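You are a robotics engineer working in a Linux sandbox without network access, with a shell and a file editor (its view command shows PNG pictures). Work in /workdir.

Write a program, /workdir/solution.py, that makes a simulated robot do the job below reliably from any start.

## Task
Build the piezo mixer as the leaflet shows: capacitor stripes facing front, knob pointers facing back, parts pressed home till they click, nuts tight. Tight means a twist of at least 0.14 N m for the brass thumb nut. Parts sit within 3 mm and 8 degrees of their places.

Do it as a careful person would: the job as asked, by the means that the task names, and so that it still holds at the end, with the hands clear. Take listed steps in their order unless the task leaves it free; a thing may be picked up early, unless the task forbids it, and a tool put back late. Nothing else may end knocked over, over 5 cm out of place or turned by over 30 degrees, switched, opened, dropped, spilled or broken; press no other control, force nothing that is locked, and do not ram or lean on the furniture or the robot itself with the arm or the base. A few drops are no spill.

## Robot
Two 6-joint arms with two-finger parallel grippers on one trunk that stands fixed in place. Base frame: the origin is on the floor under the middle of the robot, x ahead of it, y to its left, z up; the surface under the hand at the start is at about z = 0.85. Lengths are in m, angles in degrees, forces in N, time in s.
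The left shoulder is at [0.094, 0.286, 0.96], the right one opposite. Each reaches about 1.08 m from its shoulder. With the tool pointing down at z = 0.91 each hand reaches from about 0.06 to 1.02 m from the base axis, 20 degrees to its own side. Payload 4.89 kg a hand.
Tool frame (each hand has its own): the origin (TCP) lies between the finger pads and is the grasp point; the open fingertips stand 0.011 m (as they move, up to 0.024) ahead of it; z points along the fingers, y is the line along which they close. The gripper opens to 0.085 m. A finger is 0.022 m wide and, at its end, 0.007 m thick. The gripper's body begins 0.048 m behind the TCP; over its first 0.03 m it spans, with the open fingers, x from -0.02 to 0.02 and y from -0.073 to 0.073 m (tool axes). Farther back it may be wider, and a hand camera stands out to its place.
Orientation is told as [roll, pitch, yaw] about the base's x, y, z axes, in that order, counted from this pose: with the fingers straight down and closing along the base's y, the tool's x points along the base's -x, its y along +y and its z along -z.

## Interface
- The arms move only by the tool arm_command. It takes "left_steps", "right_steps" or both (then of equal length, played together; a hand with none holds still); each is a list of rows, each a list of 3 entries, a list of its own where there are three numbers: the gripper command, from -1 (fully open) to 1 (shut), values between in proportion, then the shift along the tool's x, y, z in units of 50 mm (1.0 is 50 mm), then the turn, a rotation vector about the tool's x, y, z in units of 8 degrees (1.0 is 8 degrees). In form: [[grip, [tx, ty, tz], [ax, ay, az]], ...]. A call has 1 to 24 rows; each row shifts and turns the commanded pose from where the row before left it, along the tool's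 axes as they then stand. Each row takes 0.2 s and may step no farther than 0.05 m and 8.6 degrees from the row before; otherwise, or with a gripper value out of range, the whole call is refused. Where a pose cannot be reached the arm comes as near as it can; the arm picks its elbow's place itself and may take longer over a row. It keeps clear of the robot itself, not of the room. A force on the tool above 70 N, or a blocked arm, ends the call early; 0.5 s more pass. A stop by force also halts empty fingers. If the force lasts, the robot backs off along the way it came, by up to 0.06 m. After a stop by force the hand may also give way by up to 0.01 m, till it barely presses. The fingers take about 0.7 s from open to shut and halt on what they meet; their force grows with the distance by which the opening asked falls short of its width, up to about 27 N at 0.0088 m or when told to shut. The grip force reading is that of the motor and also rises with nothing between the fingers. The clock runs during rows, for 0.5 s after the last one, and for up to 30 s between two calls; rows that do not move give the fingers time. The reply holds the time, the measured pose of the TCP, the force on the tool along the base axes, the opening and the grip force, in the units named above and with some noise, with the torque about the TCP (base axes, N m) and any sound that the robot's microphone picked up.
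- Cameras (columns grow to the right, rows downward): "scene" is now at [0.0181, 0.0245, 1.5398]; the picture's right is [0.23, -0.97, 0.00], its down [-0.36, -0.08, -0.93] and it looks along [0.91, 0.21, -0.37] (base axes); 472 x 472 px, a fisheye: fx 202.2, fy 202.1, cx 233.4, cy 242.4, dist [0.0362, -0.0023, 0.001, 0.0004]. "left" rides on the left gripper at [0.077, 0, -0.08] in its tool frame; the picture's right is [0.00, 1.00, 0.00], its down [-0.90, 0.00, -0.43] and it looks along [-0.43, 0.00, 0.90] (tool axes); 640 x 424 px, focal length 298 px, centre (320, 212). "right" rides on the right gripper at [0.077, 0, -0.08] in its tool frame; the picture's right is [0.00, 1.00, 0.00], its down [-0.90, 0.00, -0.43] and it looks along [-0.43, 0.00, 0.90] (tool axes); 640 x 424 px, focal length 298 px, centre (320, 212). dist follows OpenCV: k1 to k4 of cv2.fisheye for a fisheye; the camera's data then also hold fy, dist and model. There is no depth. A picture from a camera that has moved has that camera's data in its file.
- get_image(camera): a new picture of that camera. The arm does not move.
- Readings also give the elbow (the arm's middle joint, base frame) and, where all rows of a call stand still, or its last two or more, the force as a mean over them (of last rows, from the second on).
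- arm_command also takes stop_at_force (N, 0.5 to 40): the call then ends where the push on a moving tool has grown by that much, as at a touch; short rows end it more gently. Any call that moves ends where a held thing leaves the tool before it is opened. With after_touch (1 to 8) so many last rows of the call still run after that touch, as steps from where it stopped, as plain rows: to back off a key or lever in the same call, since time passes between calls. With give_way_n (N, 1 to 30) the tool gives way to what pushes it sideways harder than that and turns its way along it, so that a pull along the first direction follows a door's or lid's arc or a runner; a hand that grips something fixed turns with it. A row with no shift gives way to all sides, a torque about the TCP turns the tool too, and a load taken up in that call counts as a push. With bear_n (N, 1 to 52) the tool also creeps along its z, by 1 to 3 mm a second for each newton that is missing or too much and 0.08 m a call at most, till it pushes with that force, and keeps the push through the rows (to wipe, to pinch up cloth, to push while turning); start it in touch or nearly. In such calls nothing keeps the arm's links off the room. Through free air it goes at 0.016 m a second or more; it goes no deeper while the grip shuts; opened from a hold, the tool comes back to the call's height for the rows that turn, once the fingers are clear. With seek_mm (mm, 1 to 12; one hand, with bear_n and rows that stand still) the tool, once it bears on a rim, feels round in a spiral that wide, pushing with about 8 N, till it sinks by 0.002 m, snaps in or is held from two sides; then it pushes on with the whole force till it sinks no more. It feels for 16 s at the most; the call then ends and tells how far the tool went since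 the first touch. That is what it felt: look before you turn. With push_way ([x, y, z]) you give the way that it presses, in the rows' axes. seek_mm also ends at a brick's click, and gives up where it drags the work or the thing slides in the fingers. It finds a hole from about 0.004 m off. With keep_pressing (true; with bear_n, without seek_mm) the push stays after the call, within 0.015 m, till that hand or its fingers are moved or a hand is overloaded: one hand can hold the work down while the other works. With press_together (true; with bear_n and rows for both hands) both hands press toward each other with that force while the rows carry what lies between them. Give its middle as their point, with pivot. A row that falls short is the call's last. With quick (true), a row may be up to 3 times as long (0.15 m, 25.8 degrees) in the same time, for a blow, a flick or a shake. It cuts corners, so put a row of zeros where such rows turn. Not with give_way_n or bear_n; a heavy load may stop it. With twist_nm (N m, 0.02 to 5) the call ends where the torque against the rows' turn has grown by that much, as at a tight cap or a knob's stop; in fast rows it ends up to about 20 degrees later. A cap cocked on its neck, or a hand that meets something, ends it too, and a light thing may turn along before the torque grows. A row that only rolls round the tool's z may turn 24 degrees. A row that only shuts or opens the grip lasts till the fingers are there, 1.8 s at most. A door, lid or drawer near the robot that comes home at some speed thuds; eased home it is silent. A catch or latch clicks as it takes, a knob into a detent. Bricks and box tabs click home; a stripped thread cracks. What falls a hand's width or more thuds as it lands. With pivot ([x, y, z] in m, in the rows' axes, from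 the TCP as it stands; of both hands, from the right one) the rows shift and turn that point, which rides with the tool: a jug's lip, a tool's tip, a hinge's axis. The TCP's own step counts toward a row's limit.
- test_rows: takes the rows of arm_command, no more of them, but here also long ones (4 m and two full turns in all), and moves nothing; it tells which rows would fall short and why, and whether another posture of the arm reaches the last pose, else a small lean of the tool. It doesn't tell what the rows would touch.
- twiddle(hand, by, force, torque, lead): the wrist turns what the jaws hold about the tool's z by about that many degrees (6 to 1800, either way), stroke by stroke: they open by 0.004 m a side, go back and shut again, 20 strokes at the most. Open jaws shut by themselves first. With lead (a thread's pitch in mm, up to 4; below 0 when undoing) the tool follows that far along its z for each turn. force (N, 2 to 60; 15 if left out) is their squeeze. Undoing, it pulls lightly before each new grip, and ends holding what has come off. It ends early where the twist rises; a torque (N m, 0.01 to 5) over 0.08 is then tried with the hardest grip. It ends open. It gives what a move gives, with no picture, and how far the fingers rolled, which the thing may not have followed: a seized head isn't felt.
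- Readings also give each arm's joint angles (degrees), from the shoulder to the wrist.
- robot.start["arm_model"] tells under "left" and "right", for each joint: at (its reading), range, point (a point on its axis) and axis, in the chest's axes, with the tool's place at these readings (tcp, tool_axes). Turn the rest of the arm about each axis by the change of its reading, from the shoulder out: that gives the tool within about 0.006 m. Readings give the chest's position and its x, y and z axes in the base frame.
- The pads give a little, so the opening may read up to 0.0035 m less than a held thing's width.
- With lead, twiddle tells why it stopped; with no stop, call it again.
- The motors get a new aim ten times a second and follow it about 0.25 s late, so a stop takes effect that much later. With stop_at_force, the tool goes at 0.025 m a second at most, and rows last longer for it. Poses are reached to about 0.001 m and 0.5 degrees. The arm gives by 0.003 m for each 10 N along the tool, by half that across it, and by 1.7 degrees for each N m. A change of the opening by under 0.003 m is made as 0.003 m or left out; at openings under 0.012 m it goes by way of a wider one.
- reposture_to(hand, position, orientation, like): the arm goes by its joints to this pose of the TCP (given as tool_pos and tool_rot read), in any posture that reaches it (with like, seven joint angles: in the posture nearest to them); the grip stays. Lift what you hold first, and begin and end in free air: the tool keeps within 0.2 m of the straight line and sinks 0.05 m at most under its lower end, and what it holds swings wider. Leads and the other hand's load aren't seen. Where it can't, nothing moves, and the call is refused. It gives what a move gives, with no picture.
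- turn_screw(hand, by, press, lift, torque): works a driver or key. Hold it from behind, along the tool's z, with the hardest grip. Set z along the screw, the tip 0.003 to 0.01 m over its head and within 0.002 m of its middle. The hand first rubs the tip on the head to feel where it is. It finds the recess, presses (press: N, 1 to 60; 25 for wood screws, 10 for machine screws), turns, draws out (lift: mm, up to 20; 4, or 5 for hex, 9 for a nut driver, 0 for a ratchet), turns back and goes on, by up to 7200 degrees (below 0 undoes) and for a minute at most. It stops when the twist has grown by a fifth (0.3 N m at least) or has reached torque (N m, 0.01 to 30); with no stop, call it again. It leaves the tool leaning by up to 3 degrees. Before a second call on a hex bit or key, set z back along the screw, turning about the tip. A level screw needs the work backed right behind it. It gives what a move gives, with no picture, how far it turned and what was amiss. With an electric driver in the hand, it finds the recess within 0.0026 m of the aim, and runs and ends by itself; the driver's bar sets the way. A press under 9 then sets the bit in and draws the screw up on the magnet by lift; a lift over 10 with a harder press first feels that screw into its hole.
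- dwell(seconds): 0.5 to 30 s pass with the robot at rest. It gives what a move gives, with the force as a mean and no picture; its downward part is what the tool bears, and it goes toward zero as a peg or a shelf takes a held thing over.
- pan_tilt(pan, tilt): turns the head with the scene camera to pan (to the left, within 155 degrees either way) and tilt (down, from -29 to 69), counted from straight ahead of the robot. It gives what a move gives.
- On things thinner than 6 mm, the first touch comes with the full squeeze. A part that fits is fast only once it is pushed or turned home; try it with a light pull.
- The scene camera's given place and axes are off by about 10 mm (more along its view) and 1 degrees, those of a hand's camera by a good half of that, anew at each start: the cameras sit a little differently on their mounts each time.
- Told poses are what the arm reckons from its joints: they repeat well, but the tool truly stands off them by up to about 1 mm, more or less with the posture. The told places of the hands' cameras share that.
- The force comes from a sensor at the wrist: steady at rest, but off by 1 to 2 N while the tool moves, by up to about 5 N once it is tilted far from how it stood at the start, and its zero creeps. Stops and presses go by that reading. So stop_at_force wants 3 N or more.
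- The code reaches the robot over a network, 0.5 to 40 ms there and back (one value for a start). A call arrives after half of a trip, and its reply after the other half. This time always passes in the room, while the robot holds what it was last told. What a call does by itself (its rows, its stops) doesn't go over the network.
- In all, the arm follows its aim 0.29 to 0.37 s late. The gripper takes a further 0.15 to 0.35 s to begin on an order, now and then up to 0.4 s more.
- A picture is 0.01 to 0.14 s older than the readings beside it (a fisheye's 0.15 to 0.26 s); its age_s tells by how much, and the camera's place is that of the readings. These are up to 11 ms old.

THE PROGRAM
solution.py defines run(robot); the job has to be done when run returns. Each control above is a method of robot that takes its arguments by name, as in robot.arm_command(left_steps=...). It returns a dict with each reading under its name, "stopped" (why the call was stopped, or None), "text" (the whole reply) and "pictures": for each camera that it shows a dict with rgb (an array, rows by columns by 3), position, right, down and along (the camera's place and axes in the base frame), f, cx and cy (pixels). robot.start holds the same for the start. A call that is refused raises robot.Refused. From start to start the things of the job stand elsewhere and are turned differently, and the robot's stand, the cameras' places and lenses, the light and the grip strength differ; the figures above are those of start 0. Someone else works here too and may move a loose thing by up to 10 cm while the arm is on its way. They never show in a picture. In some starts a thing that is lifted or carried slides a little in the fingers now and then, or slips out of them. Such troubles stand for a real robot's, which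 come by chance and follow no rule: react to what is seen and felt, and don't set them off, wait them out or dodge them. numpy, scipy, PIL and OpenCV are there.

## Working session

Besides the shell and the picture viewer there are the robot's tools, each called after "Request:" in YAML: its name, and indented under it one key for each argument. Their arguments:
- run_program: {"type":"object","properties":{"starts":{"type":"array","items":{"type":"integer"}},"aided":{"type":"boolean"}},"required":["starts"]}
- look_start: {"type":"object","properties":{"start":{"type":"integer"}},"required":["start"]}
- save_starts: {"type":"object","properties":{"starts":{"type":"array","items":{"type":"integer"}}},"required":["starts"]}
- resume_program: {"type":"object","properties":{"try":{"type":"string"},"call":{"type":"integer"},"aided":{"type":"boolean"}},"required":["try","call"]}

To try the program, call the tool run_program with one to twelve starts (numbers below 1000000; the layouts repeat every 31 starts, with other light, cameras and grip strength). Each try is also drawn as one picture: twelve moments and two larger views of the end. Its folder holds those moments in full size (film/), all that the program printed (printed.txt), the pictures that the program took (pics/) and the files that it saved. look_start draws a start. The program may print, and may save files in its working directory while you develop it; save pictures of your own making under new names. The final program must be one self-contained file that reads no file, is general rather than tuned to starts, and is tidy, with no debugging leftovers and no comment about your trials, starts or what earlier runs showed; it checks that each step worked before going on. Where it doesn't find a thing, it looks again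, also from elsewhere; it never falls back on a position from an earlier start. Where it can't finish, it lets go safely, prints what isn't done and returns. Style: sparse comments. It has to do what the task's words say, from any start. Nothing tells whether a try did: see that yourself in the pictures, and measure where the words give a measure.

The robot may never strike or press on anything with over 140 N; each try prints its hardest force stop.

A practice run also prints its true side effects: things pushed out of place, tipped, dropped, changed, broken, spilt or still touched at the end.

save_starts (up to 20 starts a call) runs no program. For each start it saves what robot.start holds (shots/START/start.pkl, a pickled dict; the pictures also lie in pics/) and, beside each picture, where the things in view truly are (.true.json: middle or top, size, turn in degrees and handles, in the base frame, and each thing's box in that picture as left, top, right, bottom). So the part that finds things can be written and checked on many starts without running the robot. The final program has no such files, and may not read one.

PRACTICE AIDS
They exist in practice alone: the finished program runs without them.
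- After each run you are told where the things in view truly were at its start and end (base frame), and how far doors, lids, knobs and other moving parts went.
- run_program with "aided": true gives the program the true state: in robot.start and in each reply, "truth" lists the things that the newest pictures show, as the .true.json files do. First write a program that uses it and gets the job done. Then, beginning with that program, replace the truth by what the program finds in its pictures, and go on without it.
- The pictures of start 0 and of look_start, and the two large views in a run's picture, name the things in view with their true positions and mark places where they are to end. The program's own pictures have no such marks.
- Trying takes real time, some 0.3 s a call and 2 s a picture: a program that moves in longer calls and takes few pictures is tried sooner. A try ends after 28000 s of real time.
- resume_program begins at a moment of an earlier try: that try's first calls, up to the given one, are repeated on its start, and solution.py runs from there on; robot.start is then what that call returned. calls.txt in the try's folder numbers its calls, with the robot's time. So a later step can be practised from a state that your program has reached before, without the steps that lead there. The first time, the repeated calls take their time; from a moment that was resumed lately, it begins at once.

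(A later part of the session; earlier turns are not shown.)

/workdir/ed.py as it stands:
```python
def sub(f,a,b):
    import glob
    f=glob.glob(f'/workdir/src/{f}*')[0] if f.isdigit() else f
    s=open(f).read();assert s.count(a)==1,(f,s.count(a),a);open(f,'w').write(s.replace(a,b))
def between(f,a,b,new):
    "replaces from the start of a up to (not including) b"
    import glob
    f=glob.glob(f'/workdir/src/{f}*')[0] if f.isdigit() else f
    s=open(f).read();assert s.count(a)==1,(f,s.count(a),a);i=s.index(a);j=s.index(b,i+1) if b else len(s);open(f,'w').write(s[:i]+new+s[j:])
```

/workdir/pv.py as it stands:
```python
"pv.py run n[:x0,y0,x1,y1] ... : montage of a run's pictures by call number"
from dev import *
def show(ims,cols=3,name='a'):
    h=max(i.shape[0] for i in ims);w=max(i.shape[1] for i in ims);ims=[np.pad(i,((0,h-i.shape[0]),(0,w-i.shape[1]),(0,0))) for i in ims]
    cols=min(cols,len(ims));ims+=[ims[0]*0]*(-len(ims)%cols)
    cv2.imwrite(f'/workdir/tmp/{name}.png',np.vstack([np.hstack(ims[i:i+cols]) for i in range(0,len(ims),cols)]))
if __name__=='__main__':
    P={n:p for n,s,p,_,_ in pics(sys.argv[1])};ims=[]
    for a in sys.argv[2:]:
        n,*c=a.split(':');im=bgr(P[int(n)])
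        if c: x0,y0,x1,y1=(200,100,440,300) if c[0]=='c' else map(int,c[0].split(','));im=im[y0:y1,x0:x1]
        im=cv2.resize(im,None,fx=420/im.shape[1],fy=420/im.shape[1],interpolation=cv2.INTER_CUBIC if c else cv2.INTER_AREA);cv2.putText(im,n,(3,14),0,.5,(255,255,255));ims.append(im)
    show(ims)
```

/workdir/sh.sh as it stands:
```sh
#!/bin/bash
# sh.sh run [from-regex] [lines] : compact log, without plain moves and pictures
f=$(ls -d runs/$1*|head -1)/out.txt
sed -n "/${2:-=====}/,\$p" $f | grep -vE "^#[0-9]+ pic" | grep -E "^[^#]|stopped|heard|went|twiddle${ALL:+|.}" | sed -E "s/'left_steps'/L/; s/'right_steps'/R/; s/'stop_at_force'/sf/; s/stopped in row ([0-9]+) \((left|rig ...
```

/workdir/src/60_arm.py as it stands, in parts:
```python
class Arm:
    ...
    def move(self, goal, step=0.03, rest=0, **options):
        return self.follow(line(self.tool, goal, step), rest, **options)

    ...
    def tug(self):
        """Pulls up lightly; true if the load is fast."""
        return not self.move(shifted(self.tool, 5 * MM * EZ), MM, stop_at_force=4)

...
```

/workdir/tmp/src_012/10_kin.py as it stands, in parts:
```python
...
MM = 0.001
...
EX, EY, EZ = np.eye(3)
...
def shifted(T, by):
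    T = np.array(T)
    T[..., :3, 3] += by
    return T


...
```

```bash
cd /workdir && W=190 bash sh.sh 020_start23 "===== capacitor" 62; cat runs/020_start23/calls.txt | sed -n 58,80p | cut -c1-200
```

```text
===== cap cpu 62
plan cap True [('left', (0.2), ([0 , 0 , 27.3, 0 , 0 , -10 ]))]
 track cap [0.7 0 0 0 0 -1.2] f0.85 l1.30 1905 E[-0.4 -0.5 -0.1] tilt 0/0 yaw -0.2
 track cap [-0.3 -0.1 0 0 0 -0.4] f0.82 l1.35 3200 E[-0.7 -0.6 -0.1] tilt 0/0 yaw -0.6
 held cap [0 0.1 0 0 0 0.1] f0.76 l1.12 E[-1.8 -0.1 -0.1] tilt 0/0 yaw -0.6
 alt [-0.3 0.1 0.5 0 0.4 0.1] 0.03
 held cap [0 0 0 0 0 0.2] f0.71 l0.77 E[0.3 1 0.2] tilt 0/1 yaw -0.7
 alt [-0.9 0.1 0.9 0 0.1 0.1] 0.06
 track chassis [-0.1 0 0 0 0 0 ] f0.61 l1.44 115184 E[-0.4 0 0 ] tilt 0/0 yaw -0.3
 held cap [0 0 0 0 0 -0] f0.71 l0.14 E[-0.6 1.7 -0.6] tilt 0/1 yaw -0.2
 alt [-1.1 0 0.4 0 -2.8 -0.1] 0.08
 track chassis [0.1 -0.1 0 0 0 0 ] f0.53 l1.48 182817 E[-0.4 -0.1 0 ] tilt 0/0 yaw -0.3
#49 t122.1 {L: 6, sf: 5} p[0.6519, 0.1467, 0.9089] F[0.0, 0.0, 1.1] w22.0 g22.5 STOP@5
 touched [-0.1 0.4 5.6 0.4 -0.3 0.1] E[-0.7 1.5 -0.5] tilt 1/1 yaw -0.2
#50 t139.5 {L: 6, 'bear_n': 12, 'seek_mm': 2} p[0.6519, 0.1471, 0.9059] F[-4.3, 1.4, 9.3] w22.0 g22.9 went: [0.0001, 0.0005, -0.003]
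#51 t142.2 {L: 10, 'bear_n': 18.778} p[0.6519, 0.1471, 0.9031] F[-6.1, 2.1, 17.8] w22.0 g23.1 heard: snap
 pressed True [0 0.7 -0.2 0.3 -0.4 -0.6] E[-0.7 0.9 -0.3] tilt 1/0 yaw -0.9
 track chassis [-0.2 -0.2 0 0 0 0 ] f0.60 l1.41 117171 E[-0.5 -0.2 0 ] tilt 0/0 yaw -0.3
 seated cap [0 0.2 -0.6 0 0 -0.5] f0.77 l0.14 E[0.2 0.3 -0.6] tilt 0/0 yaw -0.7
===== cap cpu 64
plan cap True [('left', (3.0), ([4.9, 0 , 29.6, -3.4, 0 , -9.4]))]
 track cap [0.7 -0.2 0 0 0 2.9] f0.78 l1.46 2350 E[-1.2 -1.3 -0.1] tilt 0/0 yaw 2.6
 track cap [0.4 -0.8 0 0 0 2 ] f0.73 l1.46 3392 E[-0.9 -2 -0.1] tilt 0/0 yaw 4.6
 held cap [0 0.2 0 0 0 0.1] f0.59 l1.19 E[-0.1 -2 -0.1] tilt 0/0 yaw 4.9
 alt [-0.6 0.1 0.5 0.4 -1.7 1.2] 0.10
 held cap [0.2 0 0 0 0 -0.1] f0.61 l1.11 E[-2 0.2 0.3] tilt 0/0 yaw 5.7
 alt [-1.2 0 1.1 0.3 -1.8 0.8] 0.10
 track chassis [0.1 0 0 0 0 -0.2] f0.64 l1.61 94259 E[-0.4 -0.2 0 ] tilt 0/0 yaw -0.4
 held cap [0.1 0 0 0 0 -0.1] f0.59 l0.43 E[-2.7 0.3 -0.5] tilt 0/0 yaw 5.4
 alt [-1.1 0 0.7 0.2 -1.7 0.7] 0.10
 track chassis [-0.2 0 0 0 0 0 ] f0.50 l1.53 128659 E[-0.6 -0.1 0 ] tilt 0/0 yaw -0.4
#71 t172.0 {L: 6, sf: 5} p[0.6058, 0.1458, 0.9135] F[2.4, 1.2, -2.7] w21.6 g23.2 STOP@3
 touched [0 -0.4 7.8 -0.1 -0.5 -0.2] E[-1 0 -0.3] tilt 0/5 yaw 6.4
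#72 t189.2 {L: 6, 'bear_n': 12, 'seek_mm': 2} p[0.6054, 0.1434, 0.9098] F[2.7, 4.7, 2.9] w21.6 g22.9 went: [-0.001, -0.0028, -0.0031]
 pressed False [0.2 -2.8 3.1 -0.5 -0.8 2.5] E[-1.9 -0.3 -3.9] tilt 1/9 yaw 9.1
 held cap [-0.1 -0.2 0 0 0 0 ] f0.28 l0.16 E[-1.8 -0.5 -3.9] tilt 1/9 yaw 9.1
 alt [-1 -0.2 -2.6 -0.1 7 -0.4] 0.34
 SLID cap [-1 -0.2 -2.6 -0.1 7 -0.4] f0.62 l0.59 E[-0.8 -0.4 -1.2] tilt 6/9 yaw 9.5
#76 t194.6 {L: 6, sf: 4} p[0.6058, 0.1437, 0.9089] F[2.8, -0.2, -0.8] w21.6 g22.7 STOP@3
 track chassis [0.1 -0.1 0 0 0 0 ] f0.57 l1.55 98596 E[-0.5 -0.2 0 ] tilt 0/0 yaw -0.3
 seated cap [-0.4 -0.4 23.1 -108.4 143.7 0 ] f0.26 l-0.32 E[-15.4 7.7 3.1] tilt 180/92 yaw 6.0
TROUBLE the cap isn't in its seat
found cap [627.7 137 890.8] [-1.5 -0.7 -9.9] False 1.25 E[2.7 -1 3.8] tilt 170/92 yaw 63.8
 end f0.71 pins -0.72
 end f0.67 pins -1.03
found cap [625.2 138.6 886.1] [9.6 -2.9 0 ] True 1.1 E[0.2 0.6 -0.9] tilt 90/92 yaw 82.3
plan cap True [('left', (0.3), ([15.7, -4.2, -4 , -9.7, 2.6, 0 ])), ('right', (6.3), ([0 , 0 , 34.3, 0 , 0 , -10 ]))]
 track cap [-0.4 0.3 0 0 0 -1.7] f0.71 l1.15 1635 E[-0.1 0.6 -0.9] tilt 90/92 yaw 80.6
 track cap [-0.2 0.2 0 0 0 0.1] f0.68 l1.08 2338 E[-0.3 0.8 -0.9] tilt 90/92 yaw 80.8
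 held cap [0 0.2 0 0 0 0 ] f0.65 l0.61 E[-0.3 0 -0.9] tilt 90/92 yaw 82.1
 alt [-0.4 0.2 -0.9 0 4.8 -0.1] 0.06
 held cap [0 0.1 0 0 0 0 ] f0.63 l0.64 E[1 0.4 -0.3] tilt 45/47 yaw -0.5
 alt [-0.8 0 -0.3 0 3.4 0 ] 0.09
 offered [-0.5 -0.1 0.1 0 -0.5 0.5] f0.77 l0.39 E[-0.5 0.3 -0.3] tilt 45/47 yaw 0.4
 offered [0 0 0 0 -0.2 0.3] f0.74 l0.48 E[-0.5 0.3 -0.2] tilt 45/47 yaw 0.9
 held cap [-0.4 0 -0.1 0 0 -0.5] f0.70 l-0.95 E[-0.5 0.6 0.1] tilt 45/47 yaw 1.4
 alt [-0.5 0.1 -1.3 0 -4.1 -0.5] 0.07
 held cap [-0.1 0 0 0 0 -0.5] f0.71 l0.80 E[-0.5 0.1 -0.5] tilt 0/3 yaw 2.1
 alt [-0.3 0.1 -0.6 0 -2.7 -1.2] 0.06
 track chassis [0.2 0.4 0 0 0 -0.2] f0.75 l1.65 81284 E[-0.4 0.2 0 ] tilt 0/0 yaw -0.6
 held cap [0 0 0 0 0 -0.3] f0.70 l0.43 E[-1 0 -0.2] tilt 0/3 yaw 2.9
 alt [-0.2 0.1 -0.5 0 -2.8 -0.4] 0.05
58 156.1 s arm_command
59 156.1 s get_image
60 158.0 s arm_command
61 159.4 s arm_command
62 160.7 s arm_command
63 160.7 s get_image
64 162.1 s arm_command
65 165.2 s arm_command
66 165.2 s get_image
67 168.6 s arm_command
68 168.6 s get_image
69 170.1 s arm_command
70 170.9 s arm_command
71 172.0 s arm_command
72 189.2 s arm_command
73 190.7 s arm_command
74 193.3 s arm_command
75 193.4 s get_image
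76 194.6 s arm_command
77 196.3 s arm_command
78 198.0 s arm_command
79 199.7 s arm_command
80 199.7 s get_image
```

```bash
cd /workdir && export OMP_NUM_THREADS=1 PYTHONPATH=/workdir:$PYTHONPATH; cat tmp/k14.py; cat rec.py; grep -n "def capacitor_solids" -A14 src/25_parts.py
```

```text
from rec import *
ims=[]
lo,hi=map(int,sys.argv[2:4])
for n,name,b,args,truth,tn in records(sys.argv[1]):
    if lo<=n<=hi and tn and tn!='chassis':
        a=args();t=a[0];v=a[1] if name=='track_held' else a[1][0]
        T0=t.pose;getattr(b,name)(*a)
        ims.append(crop(v,t.form.shape,T0 if t.pose is None else t.pose,margin=int(sys.argv[4]) if len(sys.argv)>4 else 30))
show(ims[:12],4)
"replay of recorded Bench calls"
from dev import *
from pv import show
import dev
class _U(pickle.Unpickler):
    def persistent_load(s,n): return globals()[n] if n!='robot' else None
Form.by_marks=None
_K={k.name:k for k,_ in leaflet_steps()}
def records(run,fresh=True):
    d=glob.glob(f'/workdir/runs/{run}')[0]
    R=_U(open(d+'/recs.pkl','rb')).load();C=calls(run)
    out=[]
    for n,name,b,args,truth in R:
        def full(a):
            if isinstance(a,tuple) and a and a[0]=='view':
                p=C[a[1]][2]['pictures'][a[2]];v=View(p,a[6],a[3],a[4]) if len(a)>6 else View(p,pose(p['position'],np.stack([p['right'],p['down'],p['along']],1))@inv(LENS),LENS@a[3],a[4]);v.hands=a[5];v.n=a[1];v.side=a[2];return v
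            return [full(x) for x in a] if isinstance(a,list) else a
        if fresh:
            for t in b.things:
                if t.name in _K: t.form=_K[t.name].form
        out.append((n,name,b,(lambda args=args,full=full:[full(a) for a in args]),truth,args[0].name if isinstance(args[0],Thing) else None))
    return out
def truth_of(truth,thing,T=None):
    T=thing.pose if T is None else T
    c=[t for t in truth if all(w in t['name'] for w in thing.name.split())]
    return min(c,key=lambda t:np.linalg.norm(t['centre']-apply(T,thing.form.middle))) if c else None
def yaw_err(T,t,period=360):
    v=-T[:3,2] if t['tilt']>60 else T[:3,0]
    return (np.degrees(np.arctan2(v[1],v[0]))-t['yaw']+period/2)%period-period/2
def crop(view,shape,T,size=300,dots=True,margin=8,gain=1):
    px=view.project(apply(T,shape.outer));c=(px.min(0)+px.max(0))/2;h=np.ptp(px,axis=0).max()/2+margin;s=size/2/h
    M=np.array([[s,0,size/2-.5-s*c[0]],[0,s,size/2-.5-s*c[1]]])
    im=cv2.warpAffine(np.clip(view.rgb[:,:,::-1]*gain,0,255).astype('u1'),M,(size,size),flags=cv2.INTER_CUBIC)
    if dots:
        idx=view.edge_samples(shape,T)
        for u,v in view.project(apply(T,shape.edges[idx,:3]))@M[:,:2].T+M[:,2]: cv2.circle(im,(int(round(u)),int(round(v))),1,(255,0,255),-1)
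    cv2.putText(im,str(view.n),(3,14),0,.5,(255,255,255))
    return im
if __name__=='__main__':
    ims=[]
    for run in sys.argv[2:]:
      for n,name,b,args,truth,tn in records(run):
        if tn and sys.argv[1] in tn:
            a=args();t=a[0];v=a[1] if name=='track_held' else a[1][0]
            try: getattr(b,name)(*a)
            except Trouble as e: print(n,e)
            if t.pose is not None: ims.append(crop(v,t.form.shape,t.pose))
    show(ims[:20],5)
def job_at(run,call):
    "the Job as it was at the last record up to a call"
    import rec
    r=[r for r in records(run) if r[0]<=call][-1];n,name,b,args,truth,tn=r
    try: getattr(b,name)(*args())
    except Trouble: pass
    job=Job(Stub(calls(run)[0][2]));job.bench=b;job.mixer=b.things[0];job.kinds={k.form:k for k in _K.values()}
    return job,truth
def plan_at(run,call,step):
    job,truth=job_at(run,call);k,seat=leaflet_steps()[step];t=time.time()
    try:
        thing,route,final=job.plan(_K[k.name],seat)
        print(call,thing.name,final,[(c.arm.side,round(float(c.cost),1),c.loose,(thing.pose@c.grasp)[:3,2].round(1),c.end[2,:3].round(1)) for c in route],round(time.time()-t,1),'s')
    except Trouble as e: print(call,e,round(time.time()-t,1),'s')
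    return job
55:def capacitor_solids():
56-    """The stripe faces -y; z starts at the can's foot."""
57-    arc = [(11 * math.sin(a), -11 * math.cos(a)) for a in np.radians(np.linspace(-32, 32, 5))]
58-    return [drum(0, 0, 21.2, 0, 24, "purple"), Solid([*arc, (4.5, -7.2), (-4.5, -7.2)], 0.3, 24.9, "white"),
59-            spot(0, 0, 17.2, 24.9, "lid"),
60-            drum(0, -5, 1.8, -7, 0, "pin", seen=False), drum(0, 5, 1.8, -7, 0, "pin", seen=False)]
61-
62-
63-def module_solids():
64-    pins = [drum(x, y, 1.8, -7, 0, "brass", seen=False) for x in (-9, 9) for y in (-9, 9)]
65-    return [box(0, 0, 27.7, 27.7, 0.5, 16, "orange"), *pins]
66-
67-
68-def card_solids(colour):
69-    """The faces lie along x; z starts at the collar's foot."""
```

```bash
cd /workdir && cat src/30_fit.py
```

```text
RANDOM = np.random.default_rng(0)


def twist_pose(twist):
    return pose(twist[:3], cv2.Rodrigues(np.array(twist[3:], float))[0])


def pose_twist(T):
    return np.r_[T[:3, 3], np.radians(rotvec(T[:3, :3]))]


def adjoint(T):
    R = T[:3, :3]
    return np.block([[R, np.cross(T[:3, 3], R.T).T], [np.zeros((3, 3)), R]])


def spread(mm, degrees):
    """The information matrix of a pose that is known to so many mm and degrees."""
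    return np.diag(1 / np.r_[np.ones(3) * mm * MM, np.radians(np.ones(3) * degrees)] ** 2)


class View:
    """A picture of a hand camera."""

    def __init__(self, picture, tool, mount, tint=None):
        self.tool, self.mount = tool, mount
        self.f, self.centre = picture["f"], np.array([picture["cx"], picture["cy"]]) - 0.5
        self.rgb = np.asarray(picture["rgb"], np.float32)
        self.size = np.array(self.rgb.shape[1::-1])
        self.tint = mat_tint(self.rgb) if tint is None else tint
        self.code = colour_codes(self.rgb, self.tint)
        self.hands, self.known = [], []
        u, v = np.meshgrid(*((np.arange(0.5, n, 2) - c) / self.f for n, c in zip(self.size, self.centre)))
        self.rays = np.float32(np.dstack([u, v, 1 + 0 * u]))

    @property
    def camera(self):
        return self.tool @ self.mount

    def pixels(self, local):
        return local[..., :2] / np.maximum(local[..., 2:], 0.01) * self.f + self.centre

    def project(self, points):
        return self.pixels(apply(inv(self.camera), points))

    def inside(self, px, margin=2):
        return ((px > margin) & (px < self.size - 1 - margin)).all(-1)

    def expect(self, known):
        """Draws known things into the view: they hide what lies behind them, and explain their own colours."""
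        self.known = self.hands + known
        nearness = np.maximum(self.rays @ np.float32(self.camera[2, :3] / (TABLE - self.camera[2, 3])), 0.5)
        paint = np.full(nearness.shape, PAINT["mat"], np.uint8)
        for shape, T in self.known:
            into = inv(self.camera) @ T
            normals = shape.all_planes[..., :3] @ into[:3, :3].T
            offsets = shape.all_planes[..., 3] + normals @ into[:3, 3]
            for solid, corners, n, d in zip(shape.solids, shape.all_corners, normals, offsets):
                local = apply(into, corners)
                px = self.pixels(local) / 2 if local[:, 2].min() > 0 else np.array([(0, 0), self.size])
                (u0, v0), (u1, v1) = np.clip([px.min(0), px.max(0) + 2], 0, self.size // 2).astype(int)
                if u1 > u0 and v1 > v0 and local[:, 2].max() > 0 and (d < 0).any():
                    window = np.s_[v0:v1, u0:u1]
                    crossing = np.tensordot(np.float32(n / (d + 1e-12)[:, None]), self.rays[window], (1, 2))
                    entry = crossing[d < 0].min(0)
                    front = (entry > crossing[d >= 0].max(0)) & (entry > nearness[window])
                    nearness[window][front], paint[window][front] = entry[front], PAINT[solid.paint]
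        self.depth, self.paint = (cv2.resize(a, self.size, interpolation=cv2.INTER_NEAREST) for a in (1 / nearness, paint))
        ground = GROUND[self.paint, self.code]
        self.ground = np.where(cv2.dilate(self.paint, disc(2)) > 0, cv2.dilate(ground, disc(2)), ground)

    def evidence(self, shape, poses):
        """For each pose: the log odds of the shape's colours, summed over its pixels, and how many of these show."""
        poses = np.float32(poses).reshape(-1, 4, 4)
        skin, to_camera = np.float32(shape.skin), np.float32(inv(self.camera)) @ poses
        turn = to_camera[:, :3, :3].transpose(0, 2, 1)
        local = skin[:, :3] @ turn + to_camera[:, None, :3, 3]
        depth = np.maximum(local[..., 2], 0.01)
        area = np.maximum(-np.einsum("npk,npk->np", skin[:, 3:6] @ turn, local), 0) * skin[:, 6] * self.f**2 / depth**3
        u, v = ((local[..., k] / depth * self.f + (self.centre[k] + 0.5)).astype(np.int32) for k in (0, 1))
        shown = (u >= 0) & (u < self.size[0]) & (v >= 0) & (v < self.size[1])
        pixel = (v * self.size[0] + u) * shown
        area *= shown & (depth < self.depth.take(pixel) + 6 * MM)
        odds = LIKELIHOOD.take(shape.paints * LIKELIHOOD.shape[1] + self.code.take(pixel)) - self.ground.take(pixel)
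        return (np.clip(odds, -2, 2) * area).sum(1), area.sum(1)

    def edge_samples(self, shape, T):
        """Indices of the shape's edge samples that this view shows."""
        to_camera = inv(self.camera) @ T
        eye = inv(to_camera)[:3, 3]
        rows = shape.edges
        ray = unit(eye - rows[:, :3])
        first, second = dot(ray, rows[:, 6:9]), dot(ray, rows[:, 9:12])
        shown = np.where(rows[:, 12] > 0, first * second < 0, np.maximum(first, second) > 0.12)
        local = apply(to_camera, rows[:, :3])
        index = np.flatnonzero(shown & self.inside(self.pixels(local), 4) & (local[:, 2] > 0.03))
        for other, at in [(shape, T), *self.known]:
            into = inv(at) @ T
            index = index[~other.hides(apply(into, rows[index, :3]), apply(into, eye))]
        return index

    def profiles(self, shape, T, index, reach):
        """Across edge samples: steps in pixels, the edge strength at each, and the steps that a twist of the shape makes."""
        to_camera = inv(self.camera) @ T
        rows = shape.edges[index]
        local = apply(to_camera, rows[:, :3])
        px = self.pixels(local)
        along = unit(self.pixels(local + 1e-4 * rows[:, 3:6] @ to_camera[:3, :3].T) - px)
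        normal = along[:, ::-1] * (1, -1)
        steps = np.arange(-2 * math.ceil(reach + 1.5), 2 * math.ceil(reach + 1.5) + 1) / 2
        across = px[:, None] + steps[:, None] * normal[:, None]
        colour = sum(cv2.remap(self.rgb, np.float32(across + s * along[:, None]), None, cv2.INTER_LINEAR) for s in (-1, 0, 1))
        ahead, behind = colour[:, 4:] + colour[:, 3:-1], colour[:, 1:-3] + colour[:, :-4]
        strength = np.linalg.norm(ahead - behind, axis=2) / (30 + 0.014 * (ahead + behind).sum(2))
        slope = np.c_[normal, -dot(normal, local[:, :2]) / local[:, 2]] * self.f / local[:, 2:]
        return steps[3:-3], strength, np.c_[slope, np.cross(local, slope)] @ adjoint(to_camera)

    def equations(self, shape, T, index, reach):
        """Normal equations for a twist of the shape, and how many of its edge samples lie on edges of the picture."""
        if len(index) < 8:
            return np.zeros((6, 6)), np.zeros(6), 0.0
        steps, strength, slopes = self.profiles(shape, T, index, 2 * reach)
        merit = ridges(strength) * np.exp(-0.5 * (steps / reach) ** 2)
        best = merit.argmax(1)
        before, peak, after = (strength[np.arange(len(best)), best + k] for k in range(3))
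        offset = steps[best] + 0.25 * np.clip((before - after) / (before - 2 * peak + after - 1e-6), -1, 1)
        weight = (merit.max(1) > 0) * peak**2 / (peak**2 + 1)
        found = weight @ np.exp(-0.5 * (offset / 0.8) ** 2)
        weight *= min(1, 60 / len(index)) / (1 + (offset / (0.6 * reach)) ** 2) ** 2
        return slopes.T * weight @ slopes, slopes.T @ (weight * offset), found


def ridges(strength):
    before, peak, after = strength[:, :-2], strength[:, 1:-1], strength[:, 2:]
    return ((peak >= before) & (peak > after)) * peak / (peak + 1.8)


def fit_edges(views, shape, T, prior, reaches=(3, 2, 1.2, 0.8), anchor=None):
    """Refines a pose; prior tells how well the anchor (T itself if none) is known, in the shape's axes."""
    anchor = T if anchor is None else anchor
    for reach in reaches:
        samples = [view.edge_samples(shape, T) for view in views]
        for _ in range(3):
            H, g, found = map(sum, zip(*(view.equations(shape, T, index, reach) for view, index in zip(views, samples))))
            T = T @ twist_pose(np.linalg.solve(H + prior, g - prior @ pose_twist(inv(anchor) @ T)))
    return T, found / max(1, sum(map(len, samples)))


def leaps(views, shape, T, prior, count=4):
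    """A few poses about T, within what prior allows, that lay many of the shape's edges on those of the pictures."""
    root, tables, slopes = np.linalg.cholesky(np.linalg.inv(prior)), [], []
    for view in views:
        index = view.edge_samples(shape, T)
        if len(index) >= 8:
            _, strength, slope = view.profiles(shape, T, index[::1 + len(index) // 400], 30)
            tables.append(cv2.GaussianBlur(ridges(strength), (11, 1), 2) * 5)
            slopes.append(slope @ root)
    if not tables:
        return [T]
    table, slope = np.concatenate(tables), np.float32(np.concatenate(slopes))
    middle = table.shape[1] // 2

    def merit(draws):
        columns = np.clip(2 * np.float32(draws) @ slope.T + (middle + 0.5), 0, 2 * middle).astype(np.int32)
        return table.take(columns + table.shape[1] * np.arange(len(table))).mean(-1) - 0.006 * dot(draws, draws)

    draws = RANDOM.standard_normal((4000, 6)) * 1.2
    draws = draws[np.argsort(-merit(draws))[:40]]
    for scale in (0.3, 0.15, 0.08):
        family = draws[:, None] + scale * np.r_[np.zeros((1, 6)), RANDOM.standard_normal((30, 6))]
        draws = family[np.arange(len(draws)), merit(family).argmax(1)]
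    chosen = []
    for draw in draws[np.argsort(-merit(draws))]:
        if all(np.std(slope @ (draw - other)) > 1 for other in chosen):
            chosen.append(draw)
    return [T @ twist_pose(root @ draw) for draw in chosen[:count]]


def rough_mount(view, tips):
    """The camera's place on the hand that lays the fingertips' edges on those in its picture."""
    index = view.edge_samples(tips, view.tool)[::2]
    local = apply(inv(LENS), tips.edges[index, :3])
    along = unit(view.pixels(local + 1e-4 * tips.edges[index, 3:6] @ LENS[:3, :3]) - view.pixels(local))
    grey = cv2.GaussianBlur(np.log(view.rgb.mean(2) + 20), (0, 0), 1.0)
    gradient = np.dstack([cv2.Sobel(grey, -1, 1, 0), cv2.Sobel(grey, -1, 0, 1)]) / 8
    gradient /= np.linalg.norm(gradient, axis=2, keepdims=True) + 0.03
    best = np.zeros(3)
    for reach, step in ((15, 1.0), (1, 0.25)):
        axis = np.arange(-reach, reach + step, step) * MM
        shifts = best + np.stack(np.meshgrid(axis, axis, axis), -1).reshape(-1, 3)
        px = view.pixels(local - shifts[:, None]).astype(np.float32)
        found = cv2.remap(gradient, px, None, cv2.INTER_LINEAR)
        best = shifts[np.abs(dot(found, along[:, ::-1] * (1, -1))).mean(1).argmax()]
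    return LENS @ pose(best)
```

```bash
cd /workdir && export OMP_NUM_THREADS=1 PYTHONPATH=/workdir:$PYTHONPATH; python tmp/k14.py 020_start23 55 70 20 2>&1 | tail -3; cat src/40_find.py
```

```text
SPINS = np.array([pose(R=rot(EZ, angle)) for angle in range(0, 360, 4)])


class Form:
    """What a kind of thing looks like, and how it can lie: turned by one of rests, the usual one first."""

    def __init__(self, solids, paint, step, rests=(np.eye(3),), spin=0, yaw=1, stand=0, by_marks=None):
        self.shape, self.sketch = Shape(solids, min(2, step / 2), step / 2), Shape(solids, 99, step)
        self.paint, self.rests = PAINT[paint], rests
        self.spin, self.yaw, self.stand, self.by_marks = spin, yaw, stand * MM, by_marks
        self.middle, self.radius = self.shape.middle, self.shape.radius
        self.large = self.radius > 0.05
        if self.large:
            self.shape.drop_covered_skin()
            self.sketch.drop_covered_skin()
        self.body = Shape([s for s in solids if s.seen], 99, 1.5 * step).points
        self.details = Shape([s for s in solids if not s.seen], 99, 1) if spin else None
        main = self.sketch.skin[self.sketch.paints == self.paint]
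        self.area, self.heart = main[:, 6].sum() / (1.5 if self.large else 3), main[:, :3].mean(0)

    def gap(self, poses, ground):
        """How far the thing is above the table, or above the relief of what lies there; pins may sink into that."""
        poses = np.reshape(poses, (-1, 4, 4))
        gap = (poses[:, 2, :3] @ self.shape.outer.T).min(1) + poses[:, 2, 3] - TABLE
        if ground is None:
            return gap
        points = self.body @ poses[:, :3, :3].transpose(0, 2, 1) + poses[:, None, :3, 3]
        inner = 0.85 * points + 0.15 * points.mean(1, keepdims=True)
        return np.minimum(gap, (points[..., 2] - ground.under(inner, 0)).min(1))

    def rested(self, poses, ground=None, level=True):
        """The poses set on the ground; those that aren't level may stay a little above it."""
        gap = self.gap(poses, ground)
        return shifted(poses, ((self.stand if level else np.clip(gap, 0, 2 * self.stand + 4 * MM)) - gap)[:, None] * EZ)

    def at(self, centres, turns):
        poses = np.tile(np.eye(4), (len(turns), 1, 1))
        poses[:, :3, :3], poses[:, :3, 3] = turns, centres - turns @ self.middle
        return poses

    def lying(self, point, rests, step, ground=None):
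        """Level poses at a point, at every so many degrees."""
        turns = np.array([rot(EZ, yaw) @ rest for rest in rests for yaw in range(0, 360, step)])
        return self.rested(self.at(point, turns), ground)

    def play(self, mm, degrees, level):
        """How far a pose may be off: mm and degrees along the base's axes, then degrees about its own axis."""
        free, tilt = not level or self.stand > 0, min(degrees, 0.1 * mm / self.radius)
        return np.array([mm, mm, free * min(mm, 3 + 7 * self.large), free * tilt, free * tilt, self.yaw * degrees, 2 * self.spin * degrees])

    def settled(self, T, ground):
        """The pose set level on the ground if it nearly is, and whether it is."""
        up = T[2, :3]
        level = max([*np.eye(3), *-np.eye(3), self.spin * unit(up * (1, 1, 0))], key=up.dot)
        upright = self.at(apply(T, self.middle), (T[:3, :3] @ Rotation.align_vectors(up, level)[0].as_matrix())[None])
        if level @ up > math.cos(math.radians(6)) and abs(self.gap(upright, ground)[0] - self.stand) < 3 * MM:
            return self.rested(upright, ground)[0], True
        return T, False


def evidence(views, shape, poses):
    return sum(np.array(view.evidence(shape, poses)) for view in views)


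def likeness(views, form, T):
    """The mean log odds of a thing's pixels, from -2 to 2, and their number."""
    odds, area = evidence(views, form.shape, T)[:, 0]
    return odds / (area + 20), area


def quality(views, form, T, found):
    return found + 0.2 * likeness(views, form, T)[0]


def climb(views, form, seeds, play, ground=None):
    """The pose that best explains the colours, and its log odds; play gives the first steps, as Form.play does."""
    poses, value = seeds, evidence(views, form.sketch, seeds)[0]
    for keep, scale in ((24, 1), (16, 0.8), (10, 0.6), (6, 0.4), (3, 0.3), (2, 0.2), (1, 0.12), (1, 0.07)):
        best = np.argsort(-value)[:keep]
        poses, value = poses[best], value[best]
        parents = np.repeat(poses, 240 // keep, 0)
        noise = RANDOM.standard_normal((len(parents), 7)) * play * scale
        turn, spin = (Rotation.from_rotvec(v, degrees=True).as_matrix() for v in (noise[:, 3:6], noise[:, 6:] * EZ))
        centres = parents[:, :3, :3] @ form.middle + parents[:, :3, 3] + MM * noise[:, :3]
        children = form.at(centres, turn @ parents[:, :3, :3] @ spin)
        if ground is not None:
            children = form.rested(children, ground, level=play[2] == 0)
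        values = np.c_[value, evidence(views, form.sketch, children)[0].reshape(len(poses), -1)]
        family = np.concatenate([poses[:, None], children.reshape(len(poses), -1, 4, 4)], 1)
        poses, value = family[np.arange(len(poses)), values.argmax(1)], values.max(1)
    return poses[0], value[0]


def information(form, T, play, axes=np.eye(3)):
    """A play as climb takes it, as an information matrix in the thing's axes."""
    into = adjoint(inv(T) @ pose(apply(T, form.middle), axes))
    covariance = into @ np.linalg.inv(spread(np.maximum(play[:3], 0.05), np.maximum(play[3:6], 0.03))) @ into.T
    covariance[5, 5] += math.radians(play[6]) ** 2
    return np.linalg.inv(covariance)


def sightings(views, form):
    """Points where the views show patches of a thing's main colour, the best first."""
    found = []
    for view in views:
        odds = LIKELIHOOD[form.paint].take(view.code) - view.ground
        mask = (odds > 1) & (view.depth < 0.6) & ~np.isin(view.paint, (PAINT["pad"], PAINT["paper"]))
        mask = cv2.morphologyEx(np.uint8(mask), cv2.MORPH_OPEN, np.ones((2, 2), np.uint8))
        count, label, _, centres = cv2.connectedComponentsWithStats(cv2.dilate(mask, disc(3)))
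        for area, centre in zip(np.bincount(label[mask > 0], minlength=count)[1:], centres[1:]):
            ray = view.camera[:3, :3] @ np.r_[(centre - view.centre) / view.f, 1]
            depth = view.depth[int(centre[1]), int(centre[0])] - 0.01 / max(-ray[2], 0.1)
            share = area * (depth / view.f) ** 2 / form.area
            if 0.06 < share < 3 and unit(ray)[2] < -0.5:
                found.append((abs(math.log(share)), view.camera[:3, 3] + depth * ray))
    points = []
    for _, point in sorted(found, key=lambda f: f[0]):
        if all(np.linalg.norm(point - other) > form.radius for other in points):
            points.append(point)
    return points


def pose_near(views, form, point, ground=None):
    """The likeliest pose of a thing whose main colour shows at a point, and whether it rests level."""
    step = 0.2 * form.radius / MM
    flat, free = form.play(step, 10, True) * (1, 1, 0, 0, 0, 1, 1), form.play(step, 12, False)
    tries = []
    for rank, (_, rests) in enumerate(itertools.groupby(form.rests, lambda rest: round(rest[2, 2]))):
        seeds = form.lying(point, list(rests), 20)
        seeds = form.rested(shifted(seeds, seeds[:, :3, :3] @ (form.middle - form.heart)), ground)
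        tries.append((*climb(views, form, seeds, flat, ground), 0.06 * rank))
    if ground is not None or form.stand:
        turns = Rotation.random(600, RANDOM)
        if form.large:
            turns = Rotation.from_euler("zyx", RANDOM.normal(0, (360, 10, 10), (600, 3)), degrees=True)
        tumbled = form.at(point + RANDOM.normal(0, step * MM, (600, 3)), turns.as_matrix())
        for seeds in (np.array([T for T, _, _ in tries]), form.rested(tumbled, ground, level=False)):
            T, _ = climb(views, form, seeds, free, ground)
            tries.append((*climb(views, form, T[None], free / 2, ground), 0.15))
    most, fits = max(abs(value) for _, value, _ in tries) + 1, []
    for T, value, handicap in sorted(tries, key=lambda t: -t[1])[:3]:
        T, level = form.settled(T, ground)
        T, found = refit(views, form, T, form.play(2, 3, level))
        fits.append((found + value / most - handicap, T, level))
    return max(fits, key=lambda fit: fit[0])[1:]


def refit(views, form, T, play, axes=np.eye(3), any_spin=False):
    """The pose near T that best fits the pictures' edges and colours, and the share of its edges that are found."""
    prior = information(form, T, play, axes)

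    def merit(fit):
        off = pose_twist(inv(T) @ fit[0])
        return quality(views, form, *fit) - 0.008 * off @ prior @ off

    fits = [fit_edges(views, form.shape, at, prior, (1.5, 0.8), T) for at in leaps(views, form.shape, T, prior)]
    best = max(fits, key=merit)
    if any_spin and form.spin:
        turned = best[0] @ SPINS[evidence(views, form.shape, best[0] @ SPINS)[0].argmax()]
        turned = refit(views, form, turned, play * np.r_[[0.4] * 6, 1], axes)
        best = max(best, turned, key=lambda fit: quality(views, form, *fit))
    return (form.by_marks(views, best[0]), best[1]) if any_spin and form.by_marks else best


def pointed(radius, views, T):
    """A knob's pose turned to where its white pointer is, if the views show that on its top."""
    strip = np.array([(x, y * radius, 15.7) for x in np.linspace(-4, 4, 33) for y in np.linspace(0.15, 0.85, 12)]) * MM
    turns = T @ np.array([pose(R=rot(EZ, angle)) for angle in range(360)])
    lines = [np.zeros(360)]
    for white in on_face(views, np.array([apply(turn, strip) for turn in turns]), T[:3, 2], whiteness):
        white = white.reshape(360, 33, 12)
        rise = white[:, 3:] - white[:, :-3]
        ridge = rise[:, :-10] - rise[:, 10:]
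        lines.append((ridge.mean(2) - 0.5 * ridge.std(2)).max(1))
    best = max(lines, key=np.max)
    return turns[best.argmax()] if best.max() > 50 else T


def print_up(views, T):
    """The battery's pose, turned over if the views show that its print is on the other side."""
    label = np.array([[(x, y, 17) for x in range(-18, 5, 2)] for y in range(-5, 6)]) * MM

    def printed(at):
        samples = on_face(views, apply(at, label), at[:3, 2], whiteness)
        return max([np.diff(np.log(white + 20)).std() - 0.07 for white in samples], default=0)

    return max(T, T @ pose(17 * MM * EZ, rot(EX, 180)), key=printed)


def lid_up(views, T):
    """A capacitor's pose, turned end for end if the views show its purple foot where the lid should be, or the reverse."""
    face, votes = np.array([[(x, y, 0) for x in range(-5, 6)] for y in range(-5, 6)]) * MM, 0
    for end, height in ((1, 24.9 * MM), (-1, 0)):
        for blue in on_face(views, apply(T, face + height * EZ), end * T[:3, 2], blueness):
            votes += end * (0.025 - np.median(blue))
    return T if votes >= 0 else T @ pose(24.5 * MM * EZ, rot(EY, 180))


def whiteness(view):
    return view.rgb.min(2)


def blueness(view):
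    return colour_features(view.rgb, view.tint)[..., 1]


def on_face(views, points, normal, measure):
    """A measure of colour at a grid of points on a face, for each view that has it in plain sight."""
    samples = []
    for view in views:
        local = apply(inv(view.camera), points)
        px = np.float32(view.pixels(local))
        free = view.inside(px) & (cv2.remap(view.depth, px, None, cv2.INTER_NEAREST) > local[..., 2] - 6 * MM)
        if free.mean() > 0.97 and unit(view.camera[:3, 3] - points[0, 0]) @ normal > 0.4:
            samples.append(cv2.remap(np.float32(measure(view)), px, None, cv2.INTER_LINEAR))
    return samples


def right_way_round(views, form, T, play):
    """Refines the pose of a round thing that lies on its side; its small details tell which end is which."""
    fits, heart = [], form.heart * EZ
    for angle in (0, 180):
        at, found = refit(views, form, T @ pose(heart, rot(EX, angle)) @ pose(-heart), play, any_spin=True)
        odds, area = evidence(views, form.details, at @ SPINS)
        best = (evidence(views, form.shape, at @ SPINS)[0] + 3 * odds).argmax()
        fits.append((found + 0.2 * odds[best] / (area[best] + 5), at @ SPINS[best]))
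        dbg("  end", f"f{found:.2f} pins {odds[best] / (area[best] + 5):.2f}")
    return max(fits, key=lambda fit: fit[0])[1]
```

View /workdir/tmp/a.png

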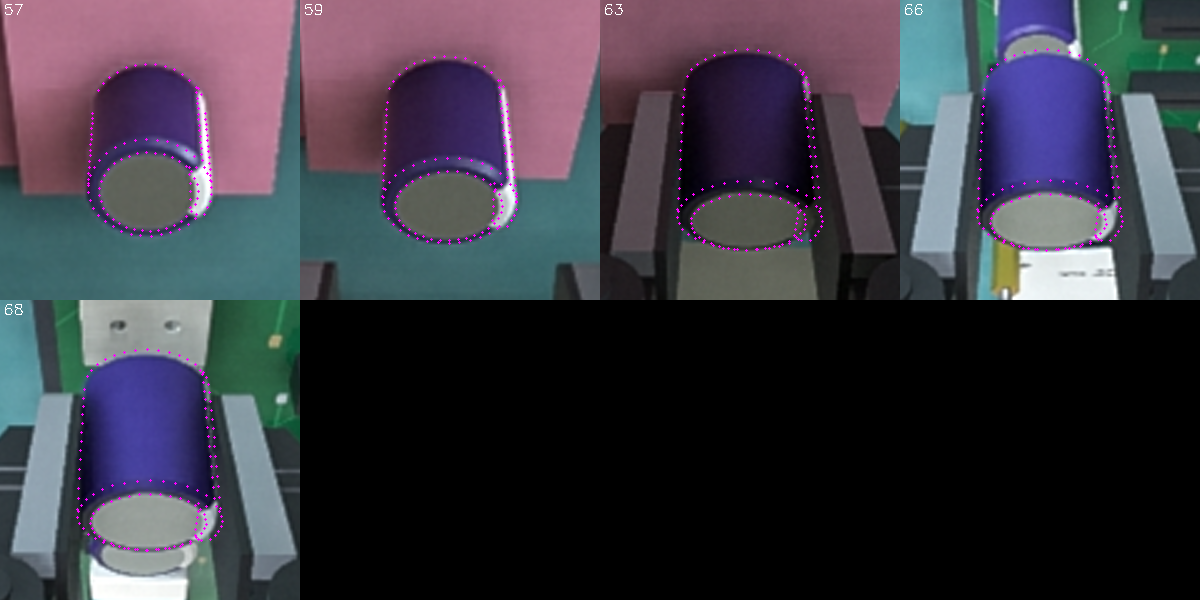

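```bash
cd /workdir && grep -E "^#(7[0-8]) " runs/020_start23/out.txt | cut -c1-420; echo; grep -B3 -hE "^#.*'stop_at_force': 4\}" runs/020_start45/out.txt | grep -E "^#" | cut -c1-260 | head -24
```

```text
#70 t170.9 r1.6  {'left_steps': 1, 'stop_at_force': 6} p[0.6064, 0.146, 0.9136] F[2.3, 1.1, -2.8] w21.6 g22.7
#71 t172.0 r2.1  {'left_steps': 6, 'stop_at_force': 5} p[0.6058, 0.1458, 0.9135] F[2.4, 1.2, -2.7] w21.6 g23.2 stopped in row 3 (left hand): the force on the tool changed by as much as was asked; the commanded pose now lies on the row's line, as far along as the tool got
#72 t189.2 r40.3  {'left_steps': 6, 'bear_n': 12, 'seek_mm': 2} p[0.6054, 0.1434, 0.9098] F[2.7, 4.7, 2.9] w21.6 g22.9 the left tool went since the first touch: [-0.001, -0.0028, -0.0031]
#73 t190.7 r3.8  {'left_steps': 4, 'bear_n': 6} p[0.6053, 0.1436, 0.9098] F[1.9, -0.6, 7.2] w21.6 g22.4
#74 t193.3 r5.6  {'left_steps': 10, 'bear_n': 18.613999999999997} p[0.6058, 0.1434, 0.9088] F[1.0, 0.2, 18.7] w21.6 g22.9
#75 pic left r1.1
#76 t194.6 r2.4  {'left_steps': 6, 'stop_at_force': 4} p[0.6058, 0.1437, 0.9089] F[2.8, -0.2, -0.8] w21.6 g22.7 stopped in row 3 (left hand): the force on the tool changed by as much as was asked; the commanded pose now lies on the row's line, as far along as the tool got
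#77 t196.3 r3.4  {'left_steps': 1} p[0.6057, 0.1439, 0.9089] F[1.8, 0.8, -2.5] w28.8 g0.0
#78 t198.0 r2.5  {'left_steps': 1, 'stop_at_force': 8} p[0.6058, 0.1439, 0.9337] F[0.8, 2.0, -2.9] w28.8 g0.0

#48 t105.6 r4.0  {'left_steps': 4} p[0.7672, 0.3248, 0.9716] F[-0.1, -0.5, -0.1] w31.6 g32.8
#49 t108.7 r6.5  {'left_steps': 12} p[0.4973, -0.0341, 0.9721] F[0.2, 0.0, -0.8] w31.6 g32.0
#50 t112.7 r7.8  {'left_steps': 3, 'stop_at_force': 6} p[0.4966, -0.0332, 0.8886] F[0.2, -0.1, -0.2] w31.6 g31.9
#51 t114.8 r4.6  {'left_steps': 12, 'stop_at_force': 4} p[0.4969, -0.034, 0.8769] F[-0.3, -0.4, 0.4] w31.6 g32.0 stopped in row 8 (left hand): the force on the tool changed by as much as was asked; the commanded pose now lies on the row's line, as far along as
#81 t162.9 r3.9  {'right_steps': 2, 'stop_at_force': 12} p[0.4895, 0.0307, 0.9691] F[0.4, -1.0, -0.3] w21.6 g31.8
#82 t163.8 r1.3  {'right_steps': 1} p[0.4907, 0.0098, 0.9703] F[0.3, -0.3, -0.1] w21.6 g32.0
#83 t168.1 r6.8  {'right_steps': 4, 'stop_at_force': 6} p[0.4895, 0.0096, 0.8789] F[0.3, -1.2, 0.8] w21.6 g32.4
#84 t169.7 r2.4  {'right_steps': 13, 'stop_at_force': 4} p[0.49, 0.0097, 0.8749] F[0.1, -1.1, 1.6] w21.6 g31.4 stopped in row 5 (right hand): the force on the tool changed by as much as was asked; the commanded pose now lies on the row's line, as far along as 
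#185 pic left r1.0
#186 t367.8 r2.1  {'left_steps': 6, 'stop_at_force': 4} p[0.7747, 0.0935, 0.911] F[0.8, 2.0, 2.4] w28.3 g31.8 stopped in row 2 (left hand): the force on the tool changed by as much as was asked; the commanded pose now lies on the row's line, as far along as th
#221 t429.3 r2.5  {'left_steps': 6, 'stop_at_force': 4} p[0.783, 0.094, 0.9123] F[-0.3, 1.0, 1.2] w28.0 g32.1 stopped in row 2 (left hand): the force on the tool changed by as much as was asked; the commanded pose now lies on the row's line, as far along as th
```

```bash
cd /workdir && python - <<'E'
from ed import *
sub('60','''        """Pulls up lightly; true if the load is fast."""
        return not self.move(shifted(self.tool, 5 * MM * EZ), MM, stop_at_force=4)''','''        """Pulls up lightly, twice, as the first pull may only ease a push; true if the load is fast."""
        return not any(self.move(shifted(self.tool, 5 * MM * EZ), MM, stop_at_force=4) for _ in range(2))''')
E
W=175 bash sh.sh 020_start45 "===== capacitor" 75 | grep -v "^ alt\|track chassis" | sed -n 1,64p
```

```text
===== cap cpu 73
 end f0.55 pins 0.03
 end f0.63 pins 1.00
found cap [767.2 316.8 860.8] [-5.3 8.5 0 ] True 1.45 E[0.2 -0.2 -0.2] tilt 90/90 yaw 88.5
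plan cap False [('left', (4.4), ([-16.7, 8.5, 8.7, 6.7, -7.4, 0.1]))]
 track cap [-0.2 -1 0 0 0 0.3] f0.75 l1.82 1211 E[0 -1.3 -0.2] tilt 90/90 yaw 88.8
 track cap [0.3 0.2 0 0 0 0.5] f0.78 l1.81 2130 E[0.3 -1.2 -0.2] tilt 90/90 yaw 89.3
#51 t114.8 {L: 12, sf: 4} p[0.4969, -0.034, 0.8769] F[-0.3, -0.4, 0.4] w31.6 g32.0 STOP@8
 end f0.74 pins 1.65
 end f0.78 pins -0.92
found cap [491.6 -39.2 861 ] [10 0.4 0 ] True 1.75 E[-0.4 -1.2 0 ] tilt 90/90 yaw -89.7
 end f0.49 pins -0.97
 end f0.52 pins 1.01
found cap [492 -38.9 860.8] [-4.7 8.8 0 ] True 1.25 E[0 -0.9 -0.2] tilt 90/90 yaw 89.4
plan cap True [('right', (0.4), ([-8.1, 14.1, -4 , 5 , -8.7, 0 ])), ('left', (5.1), ([0 , 0 , 34.3, 0 , 0 , -10 ]))]
 track cap [0 0 0 0 0 -0.4] f0.70 l1.55 1330 E[0 -0.9 -0.2] tilt 90/90 yaw 89.0
 track cap [0.1 0.1 0 0 0 -0.1] f0.64 l1.39 2350 E[0 -0.8 -0.2] tilt 90/90 yaw 88.9
 held cap [-0.4 0.1 0 0 0 0 ] f0.57 l0.62 E[-0.3 0.4 -0.2] tilt 90/90 yaw 89.6
 held cap [-0.3 0 0 0 0 0 ] f0.67 l-0.31 E[-0.1 0.1 0.2] tilt 45/45 yaw 1.1
 offered [-0.3 -0.2 0.7 0 -2.3 -2.3] f0.62 l-0.35 E[-0.5 -0.2 0.9] tilt 45/45 yaw -1.6
 offered [0.3 0 -0.1 0 -0.1 -0.1] f0.58 l-0.86 E[-0.2 -0.2 0.8] tilt 45/45 yaw -1.7
TROUBLE the cap can't be taken over as it is held
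#84 t169.7 {R: 13, sf: 4} p[0.49, 0.0097, 0.8749] F[0.1, -1.1, 1.6] w21.6 g31.4 STOP@5
 end f0.70 pins 1.16
 end f0.52 pins 0.74
found cap [490 39.1 860.8] [-6.2 7.8 0 ] True 1.78 E[0 0.1 -0.2] tilt 90/90 yaw -88.9
 end f0.60 pins 0.88
 end f0.55 pins 0.83
found cap [489.4 38.2 860.8] [-6 8 -0] True 1.22 E[-0.6 -0.8 -0.2] tilt 90/90 yaw -89.9
plan cap True [('right', (0.3), ([-9.3, 13.3, -4 , 5.7, -8.2, 0 ])), ('left', (5.4), ([0 , 0 , 34.3, 0 , 0 , -10 ]))]
 track cap [1 0.6 0 0 0 3.2] f0.70 l1.72 1319 E[-0.1 -0.2 -0.2] tilt 90/90 yaw -86.7
 track cap [0.1 0 0 0 0 -1.1] f0.69 l1.75 2337 E[0.2 -0.2 -0.2] tilt 90/90 yaw -87.8
 held cap [-0.2 0 0 0 0 0 ] f0.59 l0.67 E[0.4 0 -0.2] tilt 90/91 yaw 89.0
 held cap [-0.4 0 0 0 0 0 ] f0.66 l-0.25 E[-0.7 0.3 -0.2] tilt 45/46 yaw 2.7
 offered [-0.2 -0.1 0.3 0 -3.7 -3.7] f0.64 l-0.39 E[0.2 0.2 0.1] tilt 45/46 yaw -1.9
 offered [0.2 0 0 0 0.4 0.4] f0.62 l-0.73 E[0.4 0.1 1.1] tilt 45/46 yaw -1.4
 held cap [0.1 0 0 0 0 -0.5] f0.65 l0.15 E[-0.7 0.2 1.1] tilt 45/46 yaw -1.2
 held cap [0.4 0 0.1 0 0 0 ] f0.54 l-0.80 E[0.2 0 0.8] tilt 0/1 yaw -10.0
 SLID cap [0.9 -0.1 -0.3 0 -0.2 -8.2] f0.72 l-0.76 E[-0.2 -0.2 1.2] tilt 0/1 yaw -1.8
 held cap [-0.1 0 0 0 0 -0.6] f0.71 l-0.49 E[0 0.1 0.4] tilt 0/1 yaw -0.6
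#128 t236.6 {L: 6, sf: 5} p[0.8246, 0.1672, 0.9181] F[0.1, 0.2, 1.1] w21.6 g31.7 STOP@4
 touched [0.6 -0.3 8 -0.1 -0.1 0 ] E[-0.8 -0.1 0.9] tilt 0/0 yaw -1.2
#129 t253.6 {L: 6, 'bear_n': 12, 'seek_mm': 2} p[0.8244, 0.1678, 0.9112] F[-0.3, -0.2, 0.5] w21.6 g31.6 went: [-0.0002, 0.0006, -0.0067] heard: snap SANK
 pressed True [0.3 0.3 1.1 0 0.2 1.2] E[-0.1 0.5 0 ] tilt 0/4 yaw -0.0
 seated cap [0.6 0.2 2.8 0 0 0.2] f0.69 l-0.42 E[0.1 0.2 1.8] tilt 0/4 yaw -0.0
TROUBLE the cap stands too high
 seated cap [0.5 0.2 2.6 0 0 0.5] f0.68 l-0.45 E[0.5 0.2 1.6] tilt 0/4 yaw 0.3
 tapped True 0.04748542409027667
 seated cap [0 -0.2 1.7 0 0 -0.2] f0.72 l-0.56 E[0.5 0.1 1.7] tilt 0/0 yaw -0.4
===== cap cpu 85
plan cap True [('left', (2.3), ([3.7, 0 , 29.3, -2.6, 0 , -9.7]))]
 track cap [-1.7 3 0 0 0 -2.1] f0.65 l1.55 2067 E[0.2 1.7 0 ] tilt 0/0 yaw 1.6
 track cap [-0.4 -0.5 0 0 0 1.7] f0.66 l1.59 3188 E[-0.2 1.2 0 ] tilt 0/0 yaw 3.3
 held cap [-0.1 0 0 0.1 0 0.5] f0.60 l1.39 E[-0.1 1.3 0 ] tilt 0/0 yaw 3.1
 held cap [0 0 0 0.1 0 0.4] f0.60 l1.02 E[0.3 1.4 0.2] tilt 0/0 yaw 2.4
 held cap [0 0 0 0.1 0 0.4] f0.57 l0.25 E[0.2 1 -0.8] tilt 0/0 yaw 2.0
#160 t297.1 {L: 6, sf: 5} p[0.8223, 0.1223, 0.9132] F[-0.1, 0.4, -0.7] w22.1 g31.9 STOP@4
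 touched [0.1 0 7.9 0.1 0 0 ] E[0 1.2 -0.1] tilt 0/0 yaw 2.7
```

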